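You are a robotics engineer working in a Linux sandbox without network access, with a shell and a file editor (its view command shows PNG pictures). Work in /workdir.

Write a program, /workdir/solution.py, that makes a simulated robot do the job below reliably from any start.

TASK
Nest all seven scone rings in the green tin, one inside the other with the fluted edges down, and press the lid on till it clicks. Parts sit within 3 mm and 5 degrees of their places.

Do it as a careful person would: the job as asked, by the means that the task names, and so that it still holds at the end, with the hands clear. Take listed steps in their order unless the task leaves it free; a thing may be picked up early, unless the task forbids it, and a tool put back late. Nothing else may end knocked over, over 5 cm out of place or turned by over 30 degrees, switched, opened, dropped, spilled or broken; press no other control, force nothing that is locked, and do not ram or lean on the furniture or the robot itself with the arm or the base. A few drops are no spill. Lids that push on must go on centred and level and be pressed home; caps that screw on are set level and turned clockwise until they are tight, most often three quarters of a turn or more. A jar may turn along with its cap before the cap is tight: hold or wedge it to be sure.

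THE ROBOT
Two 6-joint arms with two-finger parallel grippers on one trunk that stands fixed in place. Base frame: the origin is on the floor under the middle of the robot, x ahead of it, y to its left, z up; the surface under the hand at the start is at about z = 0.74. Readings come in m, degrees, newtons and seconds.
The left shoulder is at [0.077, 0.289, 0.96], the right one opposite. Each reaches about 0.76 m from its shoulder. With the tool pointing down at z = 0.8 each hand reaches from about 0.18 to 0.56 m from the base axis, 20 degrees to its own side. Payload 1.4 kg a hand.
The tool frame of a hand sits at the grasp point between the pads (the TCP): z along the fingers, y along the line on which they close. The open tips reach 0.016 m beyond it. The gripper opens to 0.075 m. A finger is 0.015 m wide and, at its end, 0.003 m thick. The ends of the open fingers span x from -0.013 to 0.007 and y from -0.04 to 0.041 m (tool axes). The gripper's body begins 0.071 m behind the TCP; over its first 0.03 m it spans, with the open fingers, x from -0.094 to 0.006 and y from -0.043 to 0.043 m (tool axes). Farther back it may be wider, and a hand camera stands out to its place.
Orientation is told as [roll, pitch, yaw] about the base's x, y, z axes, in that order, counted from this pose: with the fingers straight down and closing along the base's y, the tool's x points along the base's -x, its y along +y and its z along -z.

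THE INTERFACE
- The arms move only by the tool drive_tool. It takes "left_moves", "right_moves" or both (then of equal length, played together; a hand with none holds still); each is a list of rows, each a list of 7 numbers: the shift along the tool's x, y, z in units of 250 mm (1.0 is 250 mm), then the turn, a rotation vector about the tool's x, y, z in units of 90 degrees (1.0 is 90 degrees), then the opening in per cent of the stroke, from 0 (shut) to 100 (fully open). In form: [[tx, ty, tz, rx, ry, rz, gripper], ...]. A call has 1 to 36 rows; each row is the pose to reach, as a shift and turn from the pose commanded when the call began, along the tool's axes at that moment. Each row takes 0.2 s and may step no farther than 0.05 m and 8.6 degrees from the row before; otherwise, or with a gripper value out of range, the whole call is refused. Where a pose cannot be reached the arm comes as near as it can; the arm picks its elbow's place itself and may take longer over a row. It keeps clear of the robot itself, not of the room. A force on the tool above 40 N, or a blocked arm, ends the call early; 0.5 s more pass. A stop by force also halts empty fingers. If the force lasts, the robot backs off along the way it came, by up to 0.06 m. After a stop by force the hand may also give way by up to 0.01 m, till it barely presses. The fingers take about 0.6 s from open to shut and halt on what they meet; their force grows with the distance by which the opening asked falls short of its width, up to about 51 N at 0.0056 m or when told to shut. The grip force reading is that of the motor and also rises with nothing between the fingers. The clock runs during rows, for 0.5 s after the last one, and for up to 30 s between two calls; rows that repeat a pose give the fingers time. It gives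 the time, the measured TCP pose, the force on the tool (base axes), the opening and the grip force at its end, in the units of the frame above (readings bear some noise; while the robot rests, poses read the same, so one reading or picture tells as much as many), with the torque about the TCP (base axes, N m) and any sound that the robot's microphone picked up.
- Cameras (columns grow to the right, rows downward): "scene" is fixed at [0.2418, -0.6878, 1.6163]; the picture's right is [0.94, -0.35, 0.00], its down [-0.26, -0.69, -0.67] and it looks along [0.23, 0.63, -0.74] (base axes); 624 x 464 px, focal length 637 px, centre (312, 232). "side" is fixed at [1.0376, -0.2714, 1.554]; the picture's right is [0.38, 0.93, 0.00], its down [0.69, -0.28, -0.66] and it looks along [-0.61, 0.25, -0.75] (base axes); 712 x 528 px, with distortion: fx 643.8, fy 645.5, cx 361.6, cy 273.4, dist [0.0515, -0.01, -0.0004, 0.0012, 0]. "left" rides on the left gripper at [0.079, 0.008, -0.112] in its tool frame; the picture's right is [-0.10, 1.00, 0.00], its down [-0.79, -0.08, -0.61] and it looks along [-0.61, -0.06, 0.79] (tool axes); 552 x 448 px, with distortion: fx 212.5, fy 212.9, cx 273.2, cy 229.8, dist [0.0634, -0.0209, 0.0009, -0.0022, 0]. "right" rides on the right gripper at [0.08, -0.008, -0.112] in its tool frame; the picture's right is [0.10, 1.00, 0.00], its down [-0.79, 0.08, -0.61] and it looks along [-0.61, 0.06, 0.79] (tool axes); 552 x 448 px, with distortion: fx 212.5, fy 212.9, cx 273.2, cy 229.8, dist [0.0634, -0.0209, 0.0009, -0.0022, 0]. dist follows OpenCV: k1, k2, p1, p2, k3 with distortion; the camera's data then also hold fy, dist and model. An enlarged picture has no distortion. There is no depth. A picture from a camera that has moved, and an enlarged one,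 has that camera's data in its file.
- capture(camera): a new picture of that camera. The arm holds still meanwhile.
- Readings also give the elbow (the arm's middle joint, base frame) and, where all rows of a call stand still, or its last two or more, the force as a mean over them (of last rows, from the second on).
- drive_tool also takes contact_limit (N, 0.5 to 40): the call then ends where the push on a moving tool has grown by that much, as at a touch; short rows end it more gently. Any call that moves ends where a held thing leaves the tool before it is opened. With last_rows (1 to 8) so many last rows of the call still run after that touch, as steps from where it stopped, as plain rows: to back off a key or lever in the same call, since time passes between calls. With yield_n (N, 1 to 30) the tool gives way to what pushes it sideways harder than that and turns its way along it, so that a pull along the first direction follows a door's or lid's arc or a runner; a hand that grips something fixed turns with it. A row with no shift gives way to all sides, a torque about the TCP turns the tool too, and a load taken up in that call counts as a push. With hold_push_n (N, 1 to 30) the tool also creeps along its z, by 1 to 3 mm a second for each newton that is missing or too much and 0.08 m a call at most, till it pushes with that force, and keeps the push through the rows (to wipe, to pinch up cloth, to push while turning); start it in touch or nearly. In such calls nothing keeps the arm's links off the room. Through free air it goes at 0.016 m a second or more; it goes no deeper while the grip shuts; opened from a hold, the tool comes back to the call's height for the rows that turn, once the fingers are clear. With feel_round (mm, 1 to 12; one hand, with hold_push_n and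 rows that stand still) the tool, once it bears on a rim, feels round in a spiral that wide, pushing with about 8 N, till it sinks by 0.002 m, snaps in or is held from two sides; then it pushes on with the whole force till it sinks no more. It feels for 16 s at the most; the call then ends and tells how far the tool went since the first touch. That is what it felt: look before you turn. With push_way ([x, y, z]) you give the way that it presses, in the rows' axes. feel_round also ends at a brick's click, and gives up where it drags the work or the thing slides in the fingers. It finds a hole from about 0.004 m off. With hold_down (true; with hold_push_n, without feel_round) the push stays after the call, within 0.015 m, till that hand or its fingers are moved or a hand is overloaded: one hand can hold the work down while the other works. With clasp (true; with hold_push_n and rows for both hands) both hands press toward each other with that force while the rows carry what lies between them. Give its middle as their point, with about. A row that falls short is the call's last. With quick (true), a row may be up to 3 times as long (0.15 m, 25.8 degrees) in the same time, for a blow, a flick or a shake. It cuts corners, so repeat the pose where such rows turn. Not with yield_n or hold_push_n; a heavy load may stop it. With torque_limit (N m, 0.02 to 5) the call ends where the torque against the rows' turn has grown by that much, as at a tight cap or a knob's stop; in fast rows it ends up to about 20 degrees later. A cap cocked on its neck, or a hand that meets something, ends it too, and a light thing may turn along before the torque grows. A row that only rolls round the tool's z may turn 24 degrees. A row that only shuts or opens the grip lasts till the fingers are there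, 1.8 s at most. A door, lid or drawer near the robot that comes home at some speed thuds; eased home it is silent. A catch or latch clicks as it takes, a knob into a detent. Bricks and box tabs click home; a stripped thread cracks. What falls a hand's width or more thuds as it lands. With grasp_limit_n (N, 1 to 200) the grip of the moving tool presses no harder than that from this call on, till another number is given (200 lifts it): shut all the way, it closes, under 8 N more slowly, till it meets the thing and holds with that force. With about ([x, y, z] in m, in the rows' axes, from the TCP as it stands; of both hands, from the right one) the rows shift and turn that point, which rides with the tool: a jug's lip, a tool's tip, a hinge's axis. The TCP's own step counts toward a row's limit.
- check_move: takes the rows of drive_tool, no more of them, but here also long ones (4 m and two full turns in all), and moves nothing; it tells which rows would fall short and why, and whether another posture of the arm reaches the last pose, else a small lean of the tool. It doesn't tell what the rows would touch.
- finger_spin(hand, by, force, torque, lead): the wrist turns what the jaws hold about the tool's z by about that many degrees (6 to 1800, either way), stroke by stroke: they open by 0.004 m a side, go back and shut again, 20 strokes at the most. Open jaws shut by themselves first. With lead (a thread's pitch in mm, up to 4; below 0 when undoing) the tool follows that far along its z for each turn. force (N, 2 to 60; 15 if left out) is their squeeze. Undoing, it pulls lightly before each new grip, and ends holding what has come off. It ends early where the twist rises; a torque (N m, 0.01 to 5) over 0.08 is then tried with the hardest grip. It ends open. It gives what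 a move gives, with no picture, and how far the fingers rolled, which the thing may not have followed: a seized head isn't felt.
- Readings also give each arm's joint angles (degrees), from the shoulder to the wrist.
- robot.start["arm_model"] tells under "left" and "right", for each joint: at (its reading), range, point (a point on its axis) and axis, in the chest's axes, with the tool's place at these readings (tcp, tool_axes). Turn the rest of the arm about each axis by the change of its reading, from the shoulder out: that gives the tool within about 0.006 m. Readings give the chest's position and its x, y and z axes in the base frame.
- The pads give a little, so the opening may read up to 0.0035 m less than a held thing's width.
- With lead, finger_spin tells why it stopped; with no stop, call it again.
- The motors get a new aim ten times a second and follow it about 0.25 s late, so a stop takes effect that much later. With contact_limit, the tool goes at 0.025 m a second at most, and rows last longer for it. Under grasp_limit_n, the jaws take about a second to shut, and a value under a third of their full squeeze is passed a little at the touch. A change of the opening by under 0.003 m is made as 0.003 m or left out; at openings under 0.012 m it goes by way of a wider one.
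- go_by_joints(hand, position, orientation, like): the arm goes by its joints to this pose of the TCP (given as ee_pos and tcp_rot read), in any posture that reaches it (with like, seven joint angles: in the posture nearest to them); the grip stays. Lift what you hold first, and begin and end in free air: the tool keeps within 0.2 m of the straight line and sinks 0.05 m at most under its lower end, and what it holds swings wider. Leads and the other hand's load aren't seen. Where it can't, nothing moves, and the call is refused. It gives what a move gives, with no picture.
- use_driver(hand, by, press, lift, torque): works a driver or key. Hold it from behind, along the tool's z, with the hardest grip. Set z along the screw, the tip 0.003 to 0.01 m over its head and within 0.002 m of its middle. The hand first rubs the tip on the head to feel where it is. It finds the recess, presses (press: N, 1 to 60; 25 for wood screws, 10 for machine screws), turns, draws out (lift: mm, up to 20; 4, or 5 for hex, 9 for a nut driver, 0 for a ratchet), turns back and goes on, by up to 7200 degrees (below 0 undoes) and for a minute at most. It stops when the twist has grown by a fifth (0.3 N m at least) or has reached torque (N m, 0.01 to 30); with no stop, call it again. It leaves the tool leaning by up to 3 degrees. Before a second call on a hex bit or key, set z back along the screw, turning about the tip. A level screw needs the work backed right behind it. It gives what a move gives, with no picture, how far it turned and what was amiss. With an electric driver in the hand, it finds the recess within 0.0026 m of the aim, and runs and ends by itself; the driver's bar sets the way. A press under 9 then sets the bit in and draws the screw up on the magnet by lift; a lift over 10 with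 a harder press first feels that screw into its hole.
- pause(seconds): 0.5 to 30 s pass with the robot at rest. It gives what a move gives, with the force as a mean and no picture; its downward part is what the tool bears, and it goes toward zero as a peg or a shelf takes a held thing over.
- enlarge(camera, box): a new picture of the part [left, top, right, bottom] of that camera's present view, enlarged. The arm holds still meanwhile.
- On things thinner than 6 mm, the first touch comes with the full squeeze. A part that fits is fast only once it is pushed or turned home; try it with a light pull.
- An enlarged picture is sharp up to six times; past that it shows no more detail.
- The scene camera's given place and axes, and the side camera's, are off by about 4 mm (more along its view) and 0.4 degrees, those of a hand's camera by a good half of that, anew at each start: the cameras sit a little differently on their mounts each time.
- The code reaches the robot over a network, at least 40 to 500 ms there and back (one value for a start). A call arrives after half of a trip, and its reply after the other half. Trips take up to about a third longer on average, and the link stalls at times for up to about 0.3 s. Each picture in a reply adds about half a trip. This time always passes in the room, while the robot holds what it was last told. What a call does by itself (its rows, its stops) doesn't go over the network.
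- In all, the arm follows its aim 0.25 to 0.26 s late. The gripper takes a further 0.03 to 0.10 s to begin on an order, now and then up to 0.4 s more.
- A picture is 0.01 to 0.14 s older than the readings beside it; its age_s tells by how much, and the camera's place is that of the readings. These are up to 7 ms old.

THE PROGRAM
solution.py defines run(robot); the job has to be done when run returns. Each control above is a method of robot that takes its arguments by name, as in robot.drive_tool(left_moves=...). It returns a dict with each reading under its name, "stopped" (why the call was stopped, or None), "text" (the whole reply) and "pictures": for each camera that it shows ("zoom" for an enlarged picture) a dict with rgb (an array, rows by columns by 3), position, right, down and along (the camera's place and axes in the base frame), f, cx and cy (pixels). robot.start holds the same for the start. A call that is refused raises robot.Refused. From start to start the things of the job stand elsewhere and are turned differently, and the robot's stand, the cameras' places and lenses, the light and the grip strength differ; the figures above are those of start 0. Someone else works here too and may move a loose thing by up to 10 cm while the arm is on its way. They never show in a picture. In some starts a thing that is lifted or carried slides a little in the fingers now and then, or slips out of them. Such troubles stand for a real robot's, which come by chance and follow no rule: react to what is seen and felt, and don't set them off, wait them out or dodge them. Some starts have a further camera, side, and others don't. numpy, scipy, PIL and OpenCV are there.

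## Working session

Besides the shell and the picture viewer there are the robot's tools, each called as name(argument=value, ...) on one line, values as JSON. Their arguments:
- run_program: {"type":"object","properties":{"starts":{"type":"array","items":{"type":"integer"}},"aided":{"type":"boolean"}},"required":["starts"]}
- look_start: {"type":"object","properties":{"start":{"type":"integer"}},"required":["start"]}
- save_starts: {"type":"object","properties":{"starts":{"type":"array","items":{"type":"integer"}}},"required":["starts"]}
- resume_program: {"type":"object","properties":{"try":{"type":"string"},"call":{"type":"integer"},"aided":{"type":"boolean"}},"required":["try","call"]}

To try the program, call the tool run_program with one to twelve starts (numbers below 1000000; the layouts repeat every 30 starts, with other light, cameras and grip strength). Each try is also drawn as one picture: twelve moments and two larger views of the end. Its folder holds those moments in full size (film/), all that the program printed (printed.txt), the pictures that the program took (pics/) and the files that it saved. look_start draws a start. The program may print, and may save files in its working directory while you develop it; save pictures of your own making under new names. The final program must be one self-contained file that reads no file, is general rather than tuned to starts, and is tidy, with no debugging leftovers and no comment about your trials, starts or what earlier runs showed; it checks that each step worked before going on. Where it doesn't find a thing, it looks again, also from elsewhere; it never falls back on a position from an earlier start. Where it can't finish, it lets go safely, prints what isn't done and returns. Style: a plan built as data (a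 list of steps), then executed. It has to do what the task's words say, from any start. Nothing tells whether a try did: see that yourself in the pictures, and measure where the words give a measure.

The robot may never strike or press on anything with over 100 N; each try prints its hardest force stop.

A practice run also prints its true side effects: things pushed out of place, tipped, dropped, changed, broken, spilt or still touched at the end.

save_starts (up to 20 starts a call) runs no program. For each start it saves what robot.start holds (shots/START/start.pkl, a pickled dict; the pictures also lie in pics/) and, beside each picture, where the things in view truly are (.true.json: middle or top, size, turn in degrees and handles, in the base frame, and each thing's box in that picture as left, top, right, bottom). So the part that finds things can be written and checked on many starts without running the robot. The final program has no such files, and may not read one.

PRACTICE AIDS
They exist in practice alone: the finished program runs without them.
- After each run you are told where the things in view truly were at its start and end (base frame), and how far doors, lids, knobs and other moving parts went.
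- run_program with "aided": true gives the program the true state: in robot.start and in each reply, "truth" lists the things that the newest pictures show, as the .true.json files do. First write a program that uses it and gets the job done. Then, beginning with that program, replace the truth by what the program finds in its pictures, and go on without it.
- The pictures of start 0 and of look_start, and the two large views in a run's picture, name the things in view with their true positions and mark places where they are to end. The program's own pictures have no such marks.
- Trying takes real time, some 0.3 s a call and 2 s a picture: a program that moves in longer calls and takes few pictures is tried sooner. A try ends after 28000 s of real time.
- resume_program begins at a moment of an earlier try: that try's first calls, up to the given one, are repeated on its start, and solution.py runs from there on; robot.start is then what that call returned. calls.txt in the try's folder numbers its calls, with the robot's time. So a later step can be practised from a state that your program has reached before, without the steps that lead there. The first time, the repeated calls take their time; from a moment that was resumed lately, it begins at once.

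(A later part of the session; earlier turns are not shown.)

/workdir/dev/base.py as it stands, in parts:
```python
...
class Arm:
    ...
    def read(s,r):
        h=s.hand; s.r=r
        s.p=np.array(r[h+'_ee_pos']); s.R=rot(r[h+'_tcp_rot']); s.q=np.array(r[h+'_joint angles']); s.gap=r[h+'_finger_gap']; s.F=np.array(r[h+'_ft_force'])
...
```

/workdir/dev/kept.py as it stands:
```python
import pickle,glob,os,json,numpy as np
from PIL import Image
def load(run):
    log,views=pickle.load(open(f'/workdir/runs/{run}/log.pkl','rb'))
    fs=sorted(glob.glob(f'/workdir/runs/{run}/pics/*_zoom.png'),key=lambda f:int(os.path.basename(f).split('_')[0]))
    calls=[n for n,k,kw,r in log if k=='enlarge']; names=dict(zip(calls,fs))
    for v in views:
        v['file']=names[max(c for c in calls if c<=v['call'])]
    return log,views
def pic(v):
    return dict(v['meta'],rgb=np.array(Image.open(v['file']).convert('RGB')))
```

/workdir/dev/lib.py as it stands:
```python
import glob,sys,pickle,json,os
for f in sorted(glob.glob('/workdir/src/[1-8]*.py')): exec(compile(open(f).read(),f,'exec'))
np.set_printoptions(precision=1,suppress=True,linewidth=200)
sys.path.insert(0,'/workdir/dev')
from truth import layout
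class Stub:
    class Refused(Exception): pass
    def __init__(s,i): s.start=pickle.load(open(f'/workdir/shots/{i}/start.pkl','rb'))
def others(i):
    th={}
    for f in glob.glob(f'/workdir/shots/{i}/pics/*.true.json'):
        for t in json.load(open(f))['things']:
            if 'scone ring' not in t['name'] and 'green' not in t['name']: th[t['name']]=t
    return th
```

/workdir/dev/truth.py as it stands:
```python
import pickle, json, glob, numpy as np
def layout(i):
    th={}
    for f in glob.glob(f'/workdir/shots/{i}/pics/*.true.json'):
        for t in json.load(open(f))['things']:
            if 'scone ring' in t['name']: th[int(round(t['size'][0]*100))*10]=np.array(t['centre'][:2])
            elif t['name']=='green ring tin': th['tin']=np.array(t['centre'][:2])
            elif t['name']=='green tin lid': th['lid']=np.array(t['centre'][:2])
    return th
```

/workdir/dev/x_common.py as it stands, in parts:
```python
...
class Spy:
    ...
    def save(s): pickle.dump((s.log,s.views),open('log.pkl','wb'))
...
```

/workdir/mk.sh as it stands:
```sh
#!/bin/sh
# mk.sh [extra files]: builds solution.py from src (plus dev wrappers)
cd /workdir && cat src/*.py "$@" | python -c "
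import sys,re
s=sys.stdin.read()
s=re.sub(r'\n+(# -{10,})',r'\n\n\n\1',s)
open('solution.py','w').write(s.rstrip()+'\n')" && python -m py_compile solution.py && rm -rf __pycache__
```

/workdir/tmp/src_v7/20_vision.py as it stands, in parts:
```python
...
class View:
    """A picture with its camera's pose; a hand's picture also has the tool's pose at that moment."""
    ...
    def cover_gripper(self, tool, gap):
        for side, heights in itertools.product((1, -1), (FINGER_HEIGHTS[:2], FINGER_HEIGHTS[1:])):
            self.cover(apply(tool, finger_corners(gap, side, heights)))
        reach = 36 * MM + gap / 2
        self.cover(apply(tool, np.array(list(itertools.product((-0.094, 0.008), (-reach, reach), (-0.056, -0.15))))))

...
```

```bash
cd /workdir; for s in 196 197 198; do echo "== $s"; awk '/DROP lid/{p=1} p' runs/040_start$s/trace.txt | grep -vE 'learn|tin sup|nudged|cross' | cut -c1-170 | head -42; done
```

```text
== 196
546 DROP lid at 94
546 !! Could not press the lid on: dropped.
552   sight fallen_pose lid sup 0.41 d [-3.1 16.3 -5.5] z -5.5 tilt [-1.6 -1.1] vs true [-1.3  1.1]
552   sight fallen_pose lid sup 0.41 d [ -3.9  16.1 -34.3] z -4.3 tilt [-1.5 -0.1] vs true [-2.1  0.9]
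552 FALLEN lid true tilt 0 z 1 found tilt 1 z -4 err [-2.5  0.9 -4.8]
552 RETRIEVE lid left true rel tin [-29. 108.  -3.] tilt 0 cpu 5
558   sight glance lid sup 0.39 d [-0.8 -1.  -3. ] z -3.0 tilt [-1.3  0.6] vs true [-2.9 -0.1]
561   sight follow lid sup 0.35 d [-2.6  1.3  1.3] z 1.3 tilt [ 0.4 -0.1] vs true [-5.5  1.3]
563   sight follow lid sup 0.36 d [ 0.2  0.1 -0.1] z 1.2 tilt [ 0.2 -0.1] vs true [-5.3  1.4]
565   sight follow lid sup 0.35 d [ 0.2 -0.  -0.1] z 1.1 tilt [ 0.1 -0.1] vs true [-5.1  1.3]
567   sight follow lid sup 0.35 d [ 0.1 -0.7 -0.1] z 1.0 tilt [ 0.3 -0.1] vs true [-5.   0.7]
569   sight follow lid sup 0.34 d [ 0.2 -0.   0.4] z 1.4 tilt [ 0.1 -0.1] vs true [-4.8  0.6]
572 picked lid right lean 20 gap 22.3 grip_height 15.1 tilt [0.2 0.5]
576 DROP lid at 33
576 !! Could not press the lid on: dropped.
582   sight fallen_pose lid sup 0.25 d [ 16.9 -30.2 -10.8] z 19.2 tilt [1.6 2. ] vs true [ 26.2 -59.7]
582   sight fallen_pose lid sup 0.25 d [ 22.5 -31.4 -18.8] z 11.2 tilt [-1.4  0.1] vs true [ 31.8 -60.9]
582 FALLEN lid true tilt 28 z 24 none
582 RETRIEVE lid left true rel tin [-24.  62.  20.] tilt 28 cpu 5
604 NUDGED 30 [-0.8 -0.4] [-1.  0.]
607   sight glance lid sup 0.15 d [ 15.5 -29.    6.1] z 6.1 tilt [2.1 1.9] vs true [ 24.9 -58.5]
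688 !! Could not press the lid on: the lid is nowhere to be seen.
693   sight glance lid sup 0.15 d [ 17.4 -28.5   3.1] z 3.1 tilt [ 1.3 -0. ] vs true [ 26.7 -58. ]
776   sight glance lid sup 0.21 d [ 28.6  -5.2 -11.7] z -11.7 tilt [-0.5 -0.6] vs true [365.4 134.7]
778   sight glance lid sup 0.21 d [ -1.6 -11.1 -11.6] z -11.6 tilt [-0.7  0.1] vs true [364.6 125. ]
778 !! Could not press the lid on: the lid is nowhere to be seen.
783   sight glance lid sup 0.15 d [ 17.3 -28.8   3.1] z 3.1 tilt [1.  0.8] vs true [ 26.7 -58.3]
866   sight glance lid sup 0.21 d [7.7 0.2 0.2] z 0.2 tilt [-1.1  0.4] vs true [358.5 141. ]
868   sight glance lid sup 0.20 d [  2.9 -11.3  -7.7] z -7.7 tilt [-0.1  0.6] vs true [360.6 129.3]
868 !! Could not press the lid on: the lid is nowhere to be seen.
873   sight glance lid sup 0.17 d [ 17.7 -28.5   2. ] z 2.0 tilt [-0.1 -0.8] vs true [ 27.1 -57.9]
956   sight glance lid sup 0.21 d [19.6 -5.3 -6.5] z -6.5 tilt [-2.3 -0.7] vs true [371.3 135.6]
958   sight glance lid sup 0.21 d [ -2.6 -10.2 -11. ] z -11.0 tilt [-1.5  0.6] vs true [368.8 125.9]
958 !! Could not press the lid on: the lid is nowhere to be seen.
959 !! Not done: press the lid on.
== 197
567 DROP lid at 97
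567 !! Could not press the lid on: dropped.
573   sight fallen_pose lid sup 0.21 d [-4.3  2.3 -6. ] z 24.0 tilt [-9.4 18.7] vs true [ 4.6 -6.7]
573   sight fallen_pose lid sup 0.21 d [-4.8  2.3 -5.2] z 24.8 tilt [-8.8 18.4] vs true [ 4.1 -6.7]
573 FALLEN lid true tilt 22 z 20 none
573 RETRIEVE lid left true rel tin [-40.  94.  16.] tilt 22 cpu 5
579   sight glance lid sup 0.10 d [32.7 23.9 -9.6] z -9.6 tilt [-0.7  0.3] vs true [41.5 14.9]
605   sight glance lid sup 0.05 d [19.2 17.2 -9.9] z -9.9 tilt [0.2 0.2] vs true [13.2  8.2]
649   sight glance lid sup 0.17 d [28.6 -6.  -9.9] z -9.9 tilt [-3.2 -0.1] vs true [357.6  28.5]
662   sight glance lid sup 0.10 d [ 8.6 -0.7 10.9] z 10.9 tilt [0.2 0.5] vs true [9.  2.9]
662 !! Could not press the lid on: the lid is nowhere to be seen.
666   sight glance lid sup 0.09 d [21.8 18.1  4.1] z 4.1 tilt [0.  0.3] vs true [30.7  9.1]
692   sight glance lid sup 0.04 d [11.3 11.2 10.5] z 10.5 tilt [0.2 0. ] vs true [5.3 2.2]
715   sight glance lid sup 0.05 d [ 9.6 11.3 10.1] z 10.1 tilt [0.  0.1] vs true [3.6 2.3]
738   sight glance lid sup 0.17 d [ 26.3  -5.9 -10. ] z -10.0 tilt [-3.1 -0. ] vs true [356.3  28.6]
751   sight glance lid sup 0.05 d [ 4.6 -1.7  9.1] z 9.1 tilt [0.2 0.2] vs true [5.1 1.9]
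751 !! Could not press the lid on: the lid is nowhere to be seen.
755   sight glance lid sup 0.11 d [31.7 22.9 -9.3] z -9.3 tilt [-0.7  0.2] vs true [40.6 13.9]
802   sight glance lid sup 0.05 d [17.2 16.6 -9.7] z -9.7 tilt [-0.2 -0.2] vs true [11.2  7.6]
825   sight glance lid sup 0.17 d [ 28.5  -5.8 -10.1] z -10.1 tilt [-3.1 -0.2] vs true [357.4  28.7]
838   sight glance lid sup 0.10 d [11.5  4.9 -2.8] z -2.8 tilt [0.2 0.4] vs true [11.9  8.6]
838 !! Could not press the lid on: the lid is nowhere to be seen.
842   sight glance lid sup 0.10 d [28.7 22.6 -4.4] z -4.4 tilt [-0.6  0.3] vs true [37.5 13.7]
910   sight glance lid sup 0.17 d [25.4 -7.  -9.8] z -9.8 tilt [-3.6 -0.7] vs true [354.4  27.5]
923   sight glance lid sup 0.05 d [ 9.1  1.2 -4.9] z -4.9 tilt [0.  0.1] vs true [9.5 4.9]
923 !! Could not press the lid on: the lid is nowhere to be seen.
927   sight glance lid sup 0.11 d [27.7 21.5 -3.2] z -3.2 tilt [-0.6  0.2] vs true [36.6 12.5]
953   sight glance lid sup 0.04 d [11.1 11.8 10.2] z 10.2 tilt [ 0.1 -0. ] vs true [5.1 2.8]
997   sight glance lid sup 0.17 d [ 4.5 -0.9  2.5] z 2.5 tilt [-2.  -0.3] vs true [334.4  32.6]
1010   sight glance lid sup 0.05 d [11.8  2.7 -9.2] z -9.2 tilt [-0.2 -0.2] vs true [12.2  6.3]
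1010 !! Could not press the lid on: the lid is nowhere to be seen.
1011 !! Not done: press the lid on.
== 198
519 DROP lid at 75
519 !! Could not press the lid on: dropped.
525   sight fallen_pose lid sup 0.22 d [ 16.5 -72.2   4.7] z 34.7 tilt [5.4 1.3] vs true [ 20.3 -67.3]
525   sight fallen_pose lid sup 0.22 d [ 14.7 -71.6   6.9] z 36.9 tilt [6.1 2. ] vs true [ 18.5 -66.7]
525 FALLEN lid true tilt 27 z 23 found tilt 6 z 37 err [ 20.3 -66.1  14.3]
528   sight follow lid sup 0.29 d [ 6.5 -5.5 -5.7] z 31.3 tilt [5.5 2. ] vs true [ 25.  -72.2]
530   sight follow lid sup 0.32 d [1.1 1.5 0.7] z 32.0 tilt [5.3 2.1] vs true [ 26.1 -70.7]
532   sight follow lid sup 0.28 d [0.1 2.7 2.9] z 34.8 tilt [5.5 1.9] vs true [ 26.2 -68. ]
534   sight follow lid sup 0.28 d [-1.   1.9  0.2] z 35.0 tilt [5.6 2.1] vs true [ 25.2 -66.1]
536   sight follow lid sup 0.29 d [-0.1 -0.1 -0.2] z 34.8 tilt [5.6 2. ] vs true [ 25.  -66.2]
538   sight follow lid sup 0.27 d [0.8 0.7 0.5] z 35.3 tilt [5.3 2.1] vs true [ 25.9 -65.5]
540   sight follow lid sup 0.27 d [-0.6  3.1  2. ] z 37.3 tilt [5.7 2.1] vs true [ 25.3 -62.4]
542   sight follow lid sup 0.27 d [-0.5  0.2  0.3] z 37.6 tilt [5.9 2. ] vs true [ 25.8 -63.1]
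543 RETRIEVE lid picked true rel tin [-20.  65.  19.] tilt 27 cpu 7
543 !! Could not back off: the fingers missed the lid.
549   sight fallen_pose lid sup 0.30 d [  5.1  -8.3 -15.3] z 14.7 tilt [0.4 0.9] vs true [ 31.9 -72.4]
549   sight fallen_pose lid sup 0.30 d [  4.1  -8.2 -13.7] z 16.3 tilt [1.1 1.1] vs true [ 30.9 -72.4]
549 FALLEN lid true tilt 26 z 23 found tilt 13 z 27 err [ 27.1 -62.    4.1]
552   sight follow lid sup 0.25 d [  4.1  -2.2 -17.2] z 9.9 tilt [ 6.8 11.1] vs true [ 29.2 -67.4]
554   sight follow lid sup 0.30 d [0.1 1.4 0. ] z 9.9 tilt [ 7.1 11. ] vs true [ 29.3 -66. ]
556   sight follow lid sup 0.30 d [-0.5  0.7  1.6] z 11.5 tilt [ 6.9 11.1] vs true [ 35.9 -67.3]
558   sight follow lid sup 0.30 d [-0.2  1.4  0.1] z 11.6 tilt [ 6.7 10.8] vs true [ 33.7 -62. ]
560   sight follow lid sup 0.29 d [-0.2 -0.1 -1.4] z 10.2 tilt [ 6.8 11.2] vs true [ 36.5 -69.1]
562   sight follow lid sup 0.29 d [ 0.3 -1.1  0.8] z 11.0 tilt [ 6.8 10.9] vs true [ 39.8 -72.2]
564   sight follow lid sup 0.30 d [-0.6  1.3  0.4] z 11.4 tilt [ 6.7 11. ] vs true [ 38.2 -68.9]
566   sight follow lid sup 0.30 d [ 0.4  0.1 -0.8] z 10.6 tilt [ 6.8 11. ] vs true [ 39.6 -71.8]
568   sight follow lid sup 0.32 d [ 0.8 -0.9  0.7] z 11.3 tilt [ 6.6 10.8] vs true [ 41.3 -76.7]
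570   sight follow lid sup 0.31 d [-0.3 -0.4  2.1] z 13.4 tilt [ 6.7 10.9] vs true [ 42.  -80.1]
572   sight follow lid sup 0.31 d [-0.   0.5  0. ] z 13.4 tilt [ 6.6 10.9] vs true [ 42.  -79.5]
572 RETRIEVE lid left true rel tin [-22.  67.  19.] tilt 26 cpu 6
572 !! Could not back off: something is in the right hand's way.
577   sight fallen_pose lid sup 0.34 d [  3.   -7.8 -15.7] z 14.3 tilt [0.3 0.8] vs true [ 45.  -87.4]
577   sight fallen_pose lid sup 0.34 d [  2.6  -7.9 -15.1] z 14.9 tilt [0.6 0.8] vs true [ 44.6 -87.4]
577 FALLEN lid true tilt 24 z 21 none
577 RETRIEVE lid left true rel tin [-35.  82.  17.] tilt 24 cpu 4
668 !! Could not press the lid on: the tin is nowhere to be seen.
762 !! Could not press the lid on: the tin is nowhere to be seen.
856 !! Could not press the lid on: the tin is nowhere to be seen.
950 !! Could not press the lid on: the tin is nowhere to be seen.
1044 !! Could not press the lid on: the tin is nowhere to be seen.
1045 !! Not done: press the lid on.
```

```bash
cd /workdir && cat > tmp/fv.py <<'E'
exec(open('/workdir/dev/lib.py').read())
from kept import load,pic
rows=[]
for run,call in (('040_start196',582),('040_start197',573),('040_start198',525)):
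    log,views=load(run)
    V=[v for v in views if v['tag']=='inspect' and v['who']=='fallen_pose' and call-3<=v['call']<=call]
    ims=[]
    for v in V:
        w=View(pic(v),v['pose'],v['tool']); w.cover_gripper(w.tool,v['gap']); im=w.picture['rgb'].copy(); im[w.clear==0]//=2
        ims.append(cv2.resize(im,(440,357)))
    rows.append(np.vstack(ims))
from PIL import Image
Image.fromarray(np.hstack(rows)).save('tmp/fv.png')
E
python tmp/fv.py
```

```text
(no output)
```

View /workdir/tmp/fv.png

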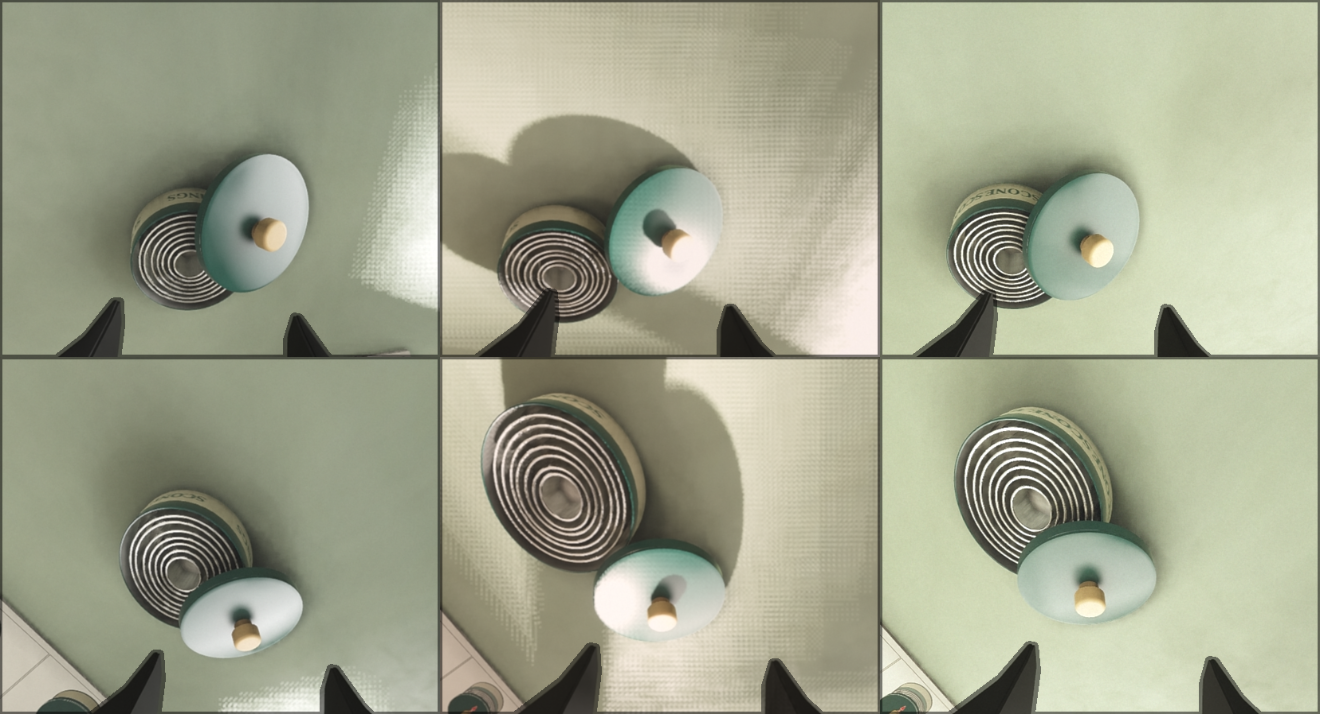

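```bash
cd /workdir && ./mk.sh && cmp solution.py tmp/final_candidate_1.py && wc solution.py && grep -nE '#' solution.py | cut -c1-140; grep -nE 'truth|open\(|pickle|import |print\(|sleep' solution.py
```

```text
 1533  9287 76442 solution.py
24:# The fingers, in tool axes: where they end, their edge that faces the camera, and how they grow from the tip up.
35:# ------------------------------------------------------------------------------------------------------- geometry
110:# --------------------------------------------------------------------------------------------------------- vision
352:# ---------------------------------------------------------------------------------------------------------- parts
491:# ----------------------------------------------------------------------------------------------------------- arms
500:# For each joint: how far friction leaves it behind its aim, the least step that it follows, and its stiffness in N m.
725:# ------------------------------------------------------------------------------------------------ finding the parts
733:# Places for a hand that has no work: distance from its base, bearing toward the robot's middle, and height.
972:# --------------------------------------------------------------------------------------------- handling the parts
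1136:            # The robot's plinth will hide the part from close by.
1248:# -------------------------------------------------------------------------------------------------------- the job
1486:# ------------------------------------------------------------------------------------------------------- the plan
11:import itertools
12:from dataclasses import dataclass
13:from typing import Callable
15:import cv2
16:import numpy as np
17:from scipy import ndimage
1517:            print(f"Could not {step.name}: {trouble}.")
1531:        print("Not done: " + "; ".join(step.name for step in undone) + ".")
1533:        print("All seven rings are nested in the tin and the lid has clicked on.")
```

run_program(starts=[199,200,201,202,203,204,205,206,207,208,209,210])

```text
start 199: the program ran to its end; ended at 745 s after 573 calls; force stops 0; side effects: none; picture: runs/041_start199/film.png
truly, at the start (base frame, m): green ring tin middle [0.367, -0.121, 0.76], turned -168.0 degrees; fluted scone ring middle [0.371, 0.012, 0.756], turned 105.0 degrees; fluted scone ring middle [0.479, -0.061, 0.756], turned 4.0 degrees; fluted scone ring middle [0.371, -0.241, 0.756], turned -134.0 degrees; fluted scone ring middle [0.592, 0.047, 0.756], turned -48.0 degrees; fluted scone ring middle [0.575, -0.193, 0.756], turned -156.0 degrees; fluted scone ring middle [0.457, 0.108, 0.756], turned 117.0 degrees; fluted scone ring middle [0.65, -0.347, 0.756], turned 100.0 degrees; green tin lid middle [0.61, 0.292, 0.757], turned 95.0 degrees; spare oven door middle [0.497, -0.623, 0.78], turned -90.0 degrees; black pivot nut middle [0.421, -0.732, 0.797], turned -90.0 degrees; brass keeper nut middle [0.389, -0.782, 0.8], turned -90.0 degrees; latch keeper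 middle [0.421, -0.782, 0.784], turned -90.0 degrees; brass keeper nut middle [0.453, -0.782, 0.8], turned -90.0 degrees; new latch middle [0.421, -0.788, 0.799], turned -90.0 degrees
truly, at the end (base frame, m): green ring tin middle [0.368, -0.121, 0.76], turned -168.0 degrees; fluted scone ring middle [0.368, -0.121, 0.76], turned 90.0 degrees; fluted scone ring middle [0.368, -0.121, 0.76], turned 5.0 degrees; fluted scone ring middle [0.368, -0.121, 0.76], turned -114.0 degrees; fluted scone ring middle [0.367, -0.121, 0.76], turned -67.0 degrees; fluted scone ring middle [0.368, -0.121, 0.76], turned -137.0 degrees; fluted scone ring middle [0.368, -0.12, 0.76], turned 101.0 degrees; fluted scone ring middle [0.369, -0.121, 0.76], turned 137.0 degrees; green tin lid middle [0.368, -0.121, 0.788], turned 51.0 degrees; spare oven door middle [0.497, -0.623, 0.78], turned -90.0 degrees; brass keeper nut middle [0.389, -0.782, 0.8], turned -90.0 degrees
Could not press the lid on: the right arm stopped short (stopped in row 11 (right hand): the held thing left the tool; the commanded pose is now the measured one).
All seven rings are nested in the tin and the lid has clicked on.

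start 200: the program ran to its end; ended at 660 s after 498 calls; force stops 0; side effects: none; picture: runs/041_start200/film.png
truly, at the start (base frame, m): green ring tin middle [0.293, 0.062, 0.76], turned -110.0 degrees; fluted scone ring middle [0.617, 0.048, 0.756], turned -111.0 degrees; fluted scone ring middle [0.425, 0.203, 0.756], turned -5.0 degrees; fluted scone ring middle [0.439, 0.049, 0.756], turned -127.0 degrees; fluted scone ring middle [0.326, 0.196, 0.756], turned -52.0 degrees; fluted scone ring middle [0.499, -0.051, 0.756], turned 148.0 degrees; fluted scone ring middle [0.571, 0.138, 0.756], turned 170.0 degrees; fluted scone ring middle [0.471, -0.174, 0.756], turned -87.0 degrees; green tin lid middle [0.662, 0.273, 0.757], turned 159.0 degrees; spare oven door middle [0.497, -0.573, 0.78], turned -90.0 degrees; black pivot nut middle [0.421, -0.682, 0.797], turned -90.0 degrees; brass keeper nut middle [0.389, -0.732, 0.8], turned -90.0 degrees; latch keeper middle [0.421, -0.732, 0.784], turned -90.0 degrees; brass keeper nut middle [0.453, -0.732, 0.8], turned -90.0 degrees; new latch middle [0.421, -0.738, 0.799], turned -90.0 degrees
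truly, at the end (base frame, m): green ring tin middle [0.293, 0.062, 0.76], turned -110.0 degrees; fluted scone ring middle [0.293, 0.062, 0.76], turned -132.0 degrees; fluted scone ring middle [0.292, 0.063, 0.76], turned -32.0 degrees; fluted scone ring middle [0.292, 0.062, 0.76], turned -140.0 degrees; fluted scone ring middle [0.293, 0.062, 0.76], turned -76.0 degrees; fluted scone ring middle [0.292, 0.061, 0.76], turned 176.0 degrees; fluted scone ring middle [0.292, 0.061, 0.76], turned 142.0 degrees; fluted scone ring middle [0.292, 0.061, 0.76], turned -48.0 degrees; green tin lid middle [0.293, 0.062, 0.788], turned 115.0 degrees; black pivot nut middle [0.421, -0.682, 0.797], turned -90.0 degrees; spare oven door middle [0.497, -0.573, 0.78], turned -90.0 degrees; brass keeper nut middle [0.389, -0.732, 0.8], turned -90.0 degrees; latch keeper middle [0.421, -0.732, 0.784], turned -90.0 degrees; brass keeper nut middle [0.453, -0.732, 0.8], turned -90.0 degrees; new latch middle [0.421, -0.738, 0.799], turned -90.0 degrees
All seven rings are nested in the tin and the lid has clicked on.

start 201: the program ran to its end; ended at 639 s after 556 calls; force stops 0; side effects: none; picture: runs/041_start201/film.png
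truly, at the start (base frame, m): green ring tin middle [0.519, 0.114, 0.76], turned 53.0 degrees; fluted scone ring middle [0.529, 0.348, 0.756], turned 60.0 degrees; fluted scone ring middle [0.31, 0.405, 0.756], turned 102.0 degrees; fluted scone ring middle [0.619, 0.297, 0.756], turned 6.0 degrees; fluted scone ring middle [0.421, 0.436, 0.756], turned -115.0 degrees; fluted scone ring middle [0.659, 0.033, 0.756], turned -155.0 degrees; fluted scone ring middle [0.447, 0.255, 0.756], turned 78.0 degrees; fluted scone ring middle [0.712, 0.181, 0.756], turned -38.0 degrees; green tin lid middle [0.369, 0.57, 0.757], turned -179.0 degrees; leaflet middle [0.72, 0.473, 0.873], turned -45.0 degrees
truly, at the end (base frame, m): green ring tin middle [0.483, 0.139, 0.76], turned 52.0 degrees; fluted scone ring middle [0.483, 0.138, 0.76], turned 31.0 degrees; fluted scone ring middle [0.484, 0.138, 0.76], turned 56.0 degrees; fluted scone ring middle [0.483, 0.139, 0.76], turned -4.0 degrees; fluted scone ring middle [0.484, 0.138, 0.76], turned -158.0 degrees; fluted scone ring middle [0.483, 0.139, 0.76], turned 161.0 degrees; fluted scone ring middle [0.483, 0.137, 0.76], turned 61.0 degrees; fluted scone ring middle [0.483, 0.138, 0.76], turned -54.0 degrees; green tin lid middle [0.483, 0.139, 0.788], turned 118.0 degrees
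Could not nest the 50 mm ring: the 50 mm ring is no longer where it was.
All seven rings are nested in the tin and the lid has clicked on.

start 202: the program ran to its end; ended at 655 s after 530 calls; force stops 0; side effects: none; picture: runs/041_start202/film.png
truly, at the start (base frame, m): green ring tin middle [0.509, 0.192, 0.76], turned -112.0 degrees; fluted scone ring middle [0.413, -0.061, 0.756], turned -34.0 degrees; fluted scone ring middle [0.327, -0.179, 0.756], turned 146.0 degrees; fluted scone ring middle [0.482, -0.137, 0.756], turned 84.0 degrees; fluted scone ring middle [0.296, -0.027, 0.756], turned 159.0 degrees; fluted scone ring middle [0.514, 0.003, 0.756], turned 63.0 degrees; fluted scone ring middle [0.312, 0.21, 0.756], turned 165.0 degrees; fluted scone ring middle [0.562, -0.246, 0.756], turned -2.0 degrees; green tin lid middle [0.5, 0.391, 0.757], turned -66.0 degrees; black pivot nut middle [0.421, -0.632, 0.797], turned -90.0 degrees; spare oven door middle [0.497, -0.523, 0.78], turned -90.0 degrees; brass keeper nut middle [0.389, -0.682, 0.8], turned -90.0 degrees; latch keeper middle [0.421, -0.682, 0.784], turned -90.0 degrees; brass keeper nut middle [0.453, -0.682, 0.8], turned -90.0 degrees; new latch middle [0.421, -0.688, 0.799], turned -90.0 degrees
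truly, at the end (base frame, m): green ring tin middle [0.488, 0.198, 0.76], turned -113.0 degrees; fluted scone ring middle [0.488, 0.197, 0.76], turned -2.0 degrees; fluted scone ring middle [0.488, 0.197, 0.76], turned -166.0 degrees; fluted scone ring middle [0.488, 0.197, 0.76], turned 124.0 degrees; fluted scone ring middle [0.488, 0.198, 0.76], turned -160.0 degrees; fluted scone ring middle [0.489, 0.197, 0.76], turned 83.0 degrees; fluted scone ring middle [0.489, 0.198, 0.76], turned 170.0 degrees; fluted scone ring middle [0.488, 0.198, 0.76], turned 88.0 degrees; green tin lid middle [0.488, 0.198, 0.788], turned -90.0 degrees; black pivot nut middle [0.421, -0.632, 0.797], turned -90.0 degrees; spare oven door middle [0.497, -0.523, 0.78], turned -90.0 degrees; brass keeper nut middle [0.389, -0.682, 0.8], turned -90.0 degrees; latch keeper middle [0.421, -0.682, 0.784], turned -90.0 degrees; brass keeper nut middle [0.453, -0.682, 0.8], turned -90.0 degrees; new latch middle [0.421, -0.688, 0.799], turned -90.0 degrees
Could not nest the 90 mm ring: the 90 mm ring is no longer where it was.
All seven rings are nested in the tin and the lid has clicked on.

start 203: the program ran to its end; ended at 761 s after 568 calls; force stops 0; side effects: none; picture: runs/041_start203/film.png
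truly, at the start (base frame, m): green ring tin middle [0.582, -0.127, 0.76], turned 63.0 degrees; fluted scone ring middle [0.383, -0.134, 0.756], turned -156.0 degrees; fluted scone ring middle [0.47, -0.093, 0.756], turned -92.0 degrees; fluted scone ring middle [0.415, -0.234, 0.756], turned -31.0 degrees; fluted scone ring middle [0.366, 0.161, 0.756], turned 23.0 degrees; fluted scone ring middle [0.332, 0.0, 0.756], turned -15.0 degrees; fluted scone ring middle [0.474, 0.039, 0.756], turned -110.0 degrees; fluted scone ring middle [0.586, -0.267, 0.756], turned -171.0 degrees; green tin lid middle [0.569, 0.247, 0.757], turned 9.0 degrees; spare oven door middle [0.497, -0.623, 0.78], turned -90.0 degrees; black pivot nut middle [0.421, -0.732, 0.797], turned -90.0 degrees; brass keeper nut middle [0.389, -0.782, 0.8], turned -90.0 degrees; latch keeper middle [0.421, -0.782, 0.784], turned -90.0 degrees; brass keeper nut middle [0.453, -0.782, 0.8], turned -90.0 degrees; new latch middle [0.421, -0.788, 0.799], turned -90.0 degrees
truly, at the end (base frame, m): green ring tin middle [0.492, -0.181, 0.76], turned 59.0 degrees; fluted scone ring middle [0.492, -0.18, 0.76], turned -168.0 degrees; fluted scone ring middle [0.492, -0.181, 0.76], turned -123.0 degrees; fluted scone ring middle [0.492, -0.18, 0.76], turned -27.0 degrees; fluted scone ring middle [0.493, -0.18, 0.76], turned -23.0 degrees; fluted scone ring middle [0.494, -0.18, 0.76], turned -33.0 degrees; fluted scone ring middle [0.493, -0.18, 0.76], turned -132.0 degrees; fluted scone ring middle [0.493, -0.181, 0.76], turned -158.0 degrees; green tin lid middle [0.492, -0.181, 0.788], turned -47.0 degrees; spare oven door middle [0.497, -0.623, 0.78], turned -90.0 degrees; black pivot nut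 middle [0.421, -0.732, 0.797], turned -90.0 degrees; brass keeper nut middle [0.389, -0.782, 0.8], turned -90.0 degrees
Could not nest the 70 mm ring: the 70 mm ring is no longer where it was.
All seven rings are nested in the tin and the lid has clicked on.

start 204: the program ran to its end; ended at 1049 s after 680 calls; force stops 0; side effects: none; picture: runs/041_start204/film.png
truly, at the start (base frame, m): green ring tin middle [0.484, 0.195, 0.76], turned 90.0 degrees; fluted scone ring middle [0.464, 0.006, 0.756], turned 34.0 degrees; fluted scone ring middle [0.645, 0.099, 0.756], turned -155.0 degrees; fluted scone ring middle [0.705, -0.249, 0.756], turned 7.0 degrees; fluted scone ring middle [0.445, 0.33, 0.756], turned -23.0 degrees; fluted scone ring middle [0.475, -0.212, 0.756], turned 111.0 degrees; fluted scone ring middle [0.35, 0.067, 0.756], turned 123.0 degrees; fluted scone ring middle [0.588, -0.164, 0.756], turned -174.0 degrees; green tin lid middle [0.649, 0.27, 0.757], turned 28.0 degrees; black pivot nut middle [0.471, -0.632, 0.797], turned -90.0 degrees; spare oven door middle [0.547, -0.523, 0.78], turned -90.0 degrees; brass keeper nut middle [0.439, -0.682, 0.8], turned -90.0 degrees; latch keeper middle [0.471, -0.682, 0.784], turned -90.0 degrees; brass keeper nut middle [0.503, -0.682, 0.8], turned -90.0 degrees; new latch middle [0.471, -0.688, 0.799], turned -90.0 degrees
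truly, at the end (base frame, m): green ring tin middle [0.483, 0.195, 0.76], turned 89.0 degrees; fluted scone ring middle [0.483, 0.195, 0.76], turned 58.0 degrees; fluted scone ring middle [0.483, 0.195, 0.76], turned -170.0 degrees; fluted scone ring middle [0.484, 0.196, 0.76], turned 65.0 degrees; fluted scone ring middle [0.484, 0.195, 0.76], turned -42.0 degrees; fluted scone ring middle [0.483, 0.195, 0.76], turned 167.0 degrees; fluted scone ring middle [0.483, 0.194, 0.76], turned 151.0 degrees; fluted scone ring middle [0.484, 0.196, 0.76], turned -92.0 degrees; green tin lid middle [0.483, 0.195, 0.788], turned 17.0 degrees; black pivot nut middle [0.471, -0.632, 0.797], turned -90.0 degrees; brass keeper nut middle [0.439, -0.682, 0.8], turned -90.0 degrees; spare oven door middle [0.547, -0.523, 0.78], turned -90.0 degrees; latch keeper middle [0.471, -0.682, 0.784], turned -90.0 degrees; new latch middle [0.471, -0.688, 0.799], turned -90.0 degrees; brass keeper nut middle [0.503, -0.682, 0.8], turned -90.0 degrees
Could not nest the 90 mm ring: the 90 mm ring is no longer where it was.
All seven rings are nested in the tin and the lid has clicked on.

start 205: the program ran to its end; ended at 731 s after 531 calls; force stops 0; side effects: none; picture: runs/041_start205/film.png
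truly, at the start (base frame, m): green ring tin middle [0.458, -0.015, 0.76], turned 128.0 degrees; fluted scone ring middle [0.499, -0.136, 0.756], turned -105.0 degrees; fluted scone ring middle [0.608, 0.027, 0.756], turned -61.0 degrees; fluted scone ring middle [0.496, -0.312, 0.756], turned -11.0 degrees; fluted scone ring middle [0.412, 0.119, 0.756], turned 75.0 degrees; fluted scone ring middle [0.609, -0.153, 0.756], turned 34.0 degrees; fluted scone ring middle [0.529, 0.151, 0.756], turned -157.0 degrees; fluted scone ring middle [0.336, -0.234, 0.756], turned 45.0 degrees; green tin lid middle [0.615, 0.331, 0.757], turned 37.0 degrees; black pivot nut middle [0.421, -0.682, 0.797], turned -90.0 degrees; spare oven door middle [0.497, -0.573, 0.78], turned -90.0 degrees; brass keeper nut middle [0.389, -0.732, 0.8], turned -90.0 degrees; latch keeper middle [0.421, -0.732, 0.784], turned -90.0 degrees; brass keeper nut middle [0.453, -0.732, 0.8], turned -90.0 degrees; new latch middle [0.421, -0.737, 0.799], turned -90.0 degrees
truly, at the end (base frame, m): green ring tin middle [0.39, -0.007, 0.76], turned 133.0 degrees; fluted scone ring middle [0.499, -0.136, 0.756], turned -105.0 degrees; fluted scone ring middle [0.608, 0.027, 0.756], turned -61.0 degrees; fluted scone ring middle [0.496, -0.312, 0.756], turned -11.0 degrees; fluted scone ring middle [0.412, 0.12, 0.756], turned 74.0 degrees; fluted scone ring middle [0.609, -0.153, 0.756], turned 34.0 degrees; fluted scone ring middle [0.445, 0.111, 0.774], turned 167.0 degrees; fluted scone ring middle [0.39, -0.006, 0.76], turned 77.0 degrees; green tin lid middle [0.615, 0.331, 0.757], turned 37.0 degrees; black pivot nut middle [0.421, -0.682, 0.797], turned -90.0 degrees; spare oven door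 middle [0.497, -0.573, 0.78], turned -90.0 degrees; brass keeper nut middle [0.389, -0.732, 0.8], turned -90.0 degrees; latch keeper middle [0.421, -0.732, 0.784], turned -90.0 degrees; brass keeper nut middle [0.453, -0.732, 0.8], turned -90.0 degrees; new latch middle [0.421, -0.737, 0.799], turned -90.0 degrees
Could not nest the 80 mm ring: the left arm stopped short (stopped in row 7 (left hand): the held thing left the tool; the commanded pose is now the measured one).
Could not nest the 80 mm ring: the 80 mm ring is nowhere to be seen.
Could not nest the 80 mm ring: the 80 mm ring is no longer where it was.
Could not nest the 80 mm ring: the left arm stopped short (stopped in row 2 (left hand): the arm was blocked; the commanded pose is now the measured one).
Could not nest the 80 mm ring: the left arm stopped short (stopped in row 13 (left hand): the arm was blocked (hand on something outside); the commanded pose is now the measured one).
Could not nest the 80 mm ring: the 80 mm ring is nowhere to be seen.
Not done: nest the 80 mm ring; centre the 80 mm ring; nest the 70 mm ring; centre the 70 mm ring; nest the 60 mm ring; centre the 60 mm ring; nest the 50 mm ring; centre the 50 mm ring; nest the 40 mm ring; centre the 40 mm ring; nest the 30 mm ring; centre the 30 mm ring; press the lid on.

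start 206: the program ran to its end; ended at 554 s after 499 calls; force stops 0; side effects: none; picture: runs/041_start206/film.png
truly, at the start (base frame, m): green ring tin middle [0.514, -0.08, 0.76], turned 92.0 degrees; fluted scone ring middle [0.435, 0.019, 0.756], turned -32.0 degrees; fluted scone ring middle [0.357, -0.134, 0.756], turned -141.0 degrees; fluted scone ring middle [0.253, -0.127, 0.756], turned -170.0 degrees; fluted scone ring middle [0.424, 0.091, 0.756], turned 84.0 degrees; fluted scone ring middle [0.473, -0.34, 0.756], turned -35.0 degrees; fluted scone ring middle [0.555, 0.062, 0.756], turned 60.0 degrees; fluted scone ring middle [0.598, -0.272, 0.756], turned -153.0 degrees; green tin lid middle [0.59, 0.254, 0.757], turned -49.0 degrees
truly, at the end (base frame, m): green ring tin middle [0.324, -0.008, 0.76], turned 115.0 degrees; fluted scone ring middle [0.323, -0.009, 0.76], turned -25.0 degrees; fluted scone ring middle [0.324, -0.01, 0.76], turned -120.0 degrees; fluted scone ring middle [0.323, -0.009, 0.76], turned -163.0 degrees; fluted scone ring middle [0.323, -0.008, 0.76], turned 64.0 degrees; fluted scone ring middle [0.323, -0.009, 0.76], turned 18.0 degrees; fluted scone ring middle [0.323, -0.008, 0.76], turned 35.0 degrees; fluted scone ring middle [0.323, -0.009, 0.76], turned -108.0 degrees; green tin lid middle [0.324, -0.008, 0.788], turned -94.0 degrees; spare oven door middle [0.497, -0.623, 0.78], turned -90.0 degrees; black pivot nut middle [0.421, -0.732, 0.797], turned -90.0 degrees; brass keeper nut middle [0.389, -0.782, 0.8], turned -90.0 degrees
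All seven rings are nested in the tin and the lid has clicked on.

start 207: the program ran to its end; ended at 872 s after 554 calls; force stops 0; side effects: none; picture: runs/041_start207/film.png
truly, at the start (base frame, m): green ring tin middle [0.45, -0.065, 0.76], turned -86.0 degrees; fluted scone ring middle [0.637, -0.066, 0.756], turned 66.0 degrees; fluted scone ring middle [0.323, -0.116, 0.756], turned -42.0 degrees; fluted scone ring middle [0.367, -0.312, 0.756], turned -160.0 degrees; fluted scone ring middle [0.317, 0.042, 0.756], turned 116.0 degrees; fluted scone ring middle [0.417, -0.218, 0.756], turned 111.0 degrees; fluted scone ring middle [0.539, 0.087, 0.756], turned -83.0 degrees; fluted scone ring middle [0.56, -0.338, 0.756], turned 16.0 degrees; green tin lid middle [0.612, 0.282, 0.757], turned -163.0 degrees; black pivot nut middle [0.421, -0.732, 0.797], turned -90.0 degrees; spare oven door middle [0.497, -0.623, 0.78], turned -90.0 degrees; brass keeper nut middle [0.389, -0.782, 0.8], turned -90.0 degrees; latch keeper middle [0.421, -0.782, 0.784], turned -90.0 degrees; brass keeper nut middle [0.453, -0.782, 0.8], turned -90.0 degrees; new latch middle [0.421, -0.788, 0.799], turned -90.0 degrees
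truly, at the end (base frame, m): green ring tin middle [0.444, -0.076, 0.76], turned -86.0 degrees; fluted scone ring middle [0.444, -0.077, 0.76], turned 73.0 degrees; fluted scone ring middle [0.444, -0.077, 0.76], turned -46.0 degrees; fluted scone ring middle [0.444, -0.076, 0.76], turned -129.0 degrees; fluted scone ring middle [0.445, -0.077, 0.76], turned 93.0 degrees; fluted scone ring middle [0.444, -0.077, 0.76], turned 131.0 degrees; fluted scone ring middle [0.445, -0.078, 0.76], turned -108.0 degrees; fluted scone ring middle [0.444, -0.077, 0.76], turned 53.0 degrees; green tin lid middle [0.444, -0.076, 0.788], turned 153.0 degrees; spare oven door middle [0.497, -0.623, 0.78], turned -90.0 degrees; brass keeper nut middle [0.389, -0.782, 0.8], turned -90.0 degrees
All seven rings are nested in the tin and the lid has clicked on.

start 208: the program ran to its end; ended at 691 s after 501 calls; force stops 0; side effects: none; picture: runs/041_start208/film.png
truly, at the start (base frame, m): green ring tin middle [0.316, 0.404, 0.76], turned 24.0 degrees; fluted scone ring middle [0.321, 0.184, 0.756], turned -87.0 degrees; fluted scone ring middle [0.41, 0.307, 0.756], turned -89.0 degrees; fluted scone ring middle [0.534, -0.027, 0.756], turned 32.0 degrees; fluted scone ring middle [0.426, 0.468, 0.756], turned 33.0 degrees; fluted scone ring middle [0.485, 0.363, 0.756], turned -130.0 degrees; fluted scone ring middle [0.472, 0.101, 0.756], turned 19.0 degrees; fluted scone ring middle [0.581, 0.22, 0.756], turned 136.0 degrees; green tin lid middle [0.29, 0.652, 0.757], turned -52.0 degrees; leaflet middle [0.65, 0.473, 0.873], turned -45.0 degrees
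truly, at the end (base frame, m): green ring tin middle [0.315, 0.403, 0.76], turned 24.0 degrees; fluted scone ring middle [0.315, 0.402, 0.76], turned -41.0 degrees; fluted scone ring middle [0.314, 0.403, 0.76], turned -68.0 degrees; fluted scone ring middle [0.315, 0.403, 0.76], turned 96.0 degrees; fluted scone ring middle [0.315, 0.402, 0.76], turned 32.0 degrees; fluted scone ring middle [0.314, 0.402, 0.76], turned -116.0 degrees; fluted scone ring middle [0.315, 0.402, 0.76], turned 68.0 degrees; fluted scone ring middle [0.314, 0.402, 0.76], turned 171.0 degrees; green tin lid middle [0.315, 0.403, 0.788], turned -89.0 degrees; leaflet middle [0.659, 0.475, 0.873], turned -47.0 degrees
Could not press the lid on: the lid has slipped.
All seven rings are nested in the tin and the lid has clicked on.

start 209: the program ran to its end; ended at 877 s after 697 calls; force stops 0; side effects: none; picture: runs/041_start209/film.png
truly, at the start (base frame, m): green ring tin middle [0.48, -0.076, 0.76], turned -91.0 degrees; fluted scone ring middle [0.598, -0.082, 0.756], turned -103.0 degrees; fluted scone ring middle [0.551, 0.014, 0.756], turned 100.0 degrees; fluted scone ring middle [0.441, -0.196, 0.756], turned -72.0 degrees; fluted scone ring middle [0.561, 0.173, 0.756], turned 130.0 degrees; fluted scone ring middle [0.545, -0.2, 0.756], turned -121.0 degrees; fluted scone ring middle [0.337, -0.082, 0.756], turned -70.0 degrees; fluted scone ring middle [0.534, -0.33, 0.756], turned -80.0 degrees; green tin lid middle [0.403, 0.218, 0.757], turned -177.0 degrees; spare oven door middle [0.497, -0.623, 0.78], turned -90.0 degrees; black pivot nut middle [0.421, -0.732, 0.797], turned -90.0 degrees; brass keeper nut middle [0.389, -0.782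, 0.8], turned -90.0 degrees; latch keeper middle [0.421, -0.782, 0.784], turned -90.0 degrees; brass keeper nut middle [0.453, -0.782, 0.8], turned -90.0 degrees; new latch middle [0.421, -0.788, 0.799], turned -90.0 degrees
truly, at the end (base frame, m): green ring tin middle [0.354, 0.047, 0.76], turned -66.0 degrees; fluted scone ring middle [0.353, 0.046, 0.76], turned -76.0 degrees; fluted scone ring middle [0.353, 0.045, 0.76], turned 90.0 degrees; fluted scone ring middle [0.352, 0.045, 0.76], turned -40.0 degrees; fluted scone ring middle [0.351, 0.046, 0.76], turned 100.0 degrees; fluted scone ring middle [0.353, 0.045, 0.76], turned -81.0 degrees; fluted scone ring middle [0.352, 0.046, 0.76], turned -54.0 degrees; fluted scone ring middle [0.353, 0.046, 0.76], turned -26.0 degrees; green tin lid middle [0.354, 0.047, 0.788], turned 155.0 degrees; spare oven door middle [0.497, -0.623, 0.78], turned -90.0 degrees; black pivot nut middle [0.421, -0.732, 0.797], turned -90.0 degrees; brass keeper nut middle [0.389, -0.782, 0.8], turned -90.0 degrees
All seven rings are nested in the tin and the lid has clicked on.

start 210: the program ran to its end; ended at 564 s after 500 calls; force stops 0; side effects: none; picture: runs/041_start210/film.png
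truly, at the start (base frame, m): green ring tin middle [0.57, -0.084, 0.76], turned 64.0 degrees; fluted scone ring middle [0.469, 0.092, 0.756], turned -120.0 degrees; fluted scone ring middle [0.453, -0.088, 0.756], turned 61.0 degrees; fluted scone ring middle [0.545, -0.24, 0.756], turned -2.0 degrees; fluted scone ring middle [0.556, 0.062, 0.756], turned 126.0 degrees; fluted scone ring middle [0.435, -0.206, 0.756], turned 17.0 degrees; fluted scone ring middle [0.341, -0.055, 0.756], turned 58.0 degrees; fluted scone ring middle [0.489, -0.33, 0.756], turned -93.0 degrees; green tin lid middle [0.576, 0.2, 0.757], turned -4.0 degrees; black pivot nut middle [0.421, -0.732, 0.797], turned -90.0 degrees; spare oven door middle [0.497, -0.623, 0.78], turned -90.0 degrees; brass keeper nut middle [0.389, -0.782, 0.8], turned -90.0 degrees; latch keeper middle [0.421, -0.782, 0.784], turned -90.0 degrees; brass keeper nut middle [0.453, -0.782, 0.8], turned -90.0 degrees; new latch middle [0.421, -0.788, 0.799], turned -90.0 degrees
truly, at the end (base frame, m): green ring tin middle [0.405, 0.035, 0.76], turned 86.0 degrees; fluted scone ring middle [0.405, 0.035, 0.76], turned -145.0 degrees; fluted scone ring middle [0.405, 0.035, 0.76], turned 77.0 degrees; fluted scone ring middle [0.405, 0.035, 0.76], turned 35.0 degrees; fluted scone ring middle [0.405, 0.035, 0.76], turned 115.0 degrees; fluted scone ring middle [0.405, 0.035, 0.76], turned 50.0 degrees; fluted scone ring middle [0.405, 0.035, 0.76], turned 74.0 degrees; fluted scone ring middle [0.405, 0.035, 0.76], turned -43.0 degrees; green tin lid middle [0.405, 0.035, 0.788], turned -31.0 degrees; spare oven door middle [0.497, -0.623, 0.78], turned -90.0 degrees; black pivot nut middle [0.421,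 -0.732, 0.797], turned -90.0 degrees; brass keeper nut middle [0.389, -0.782, 0.8], turned -90.0 degrees
All seven rings are nested in the tin and the lid has clicked on.
```

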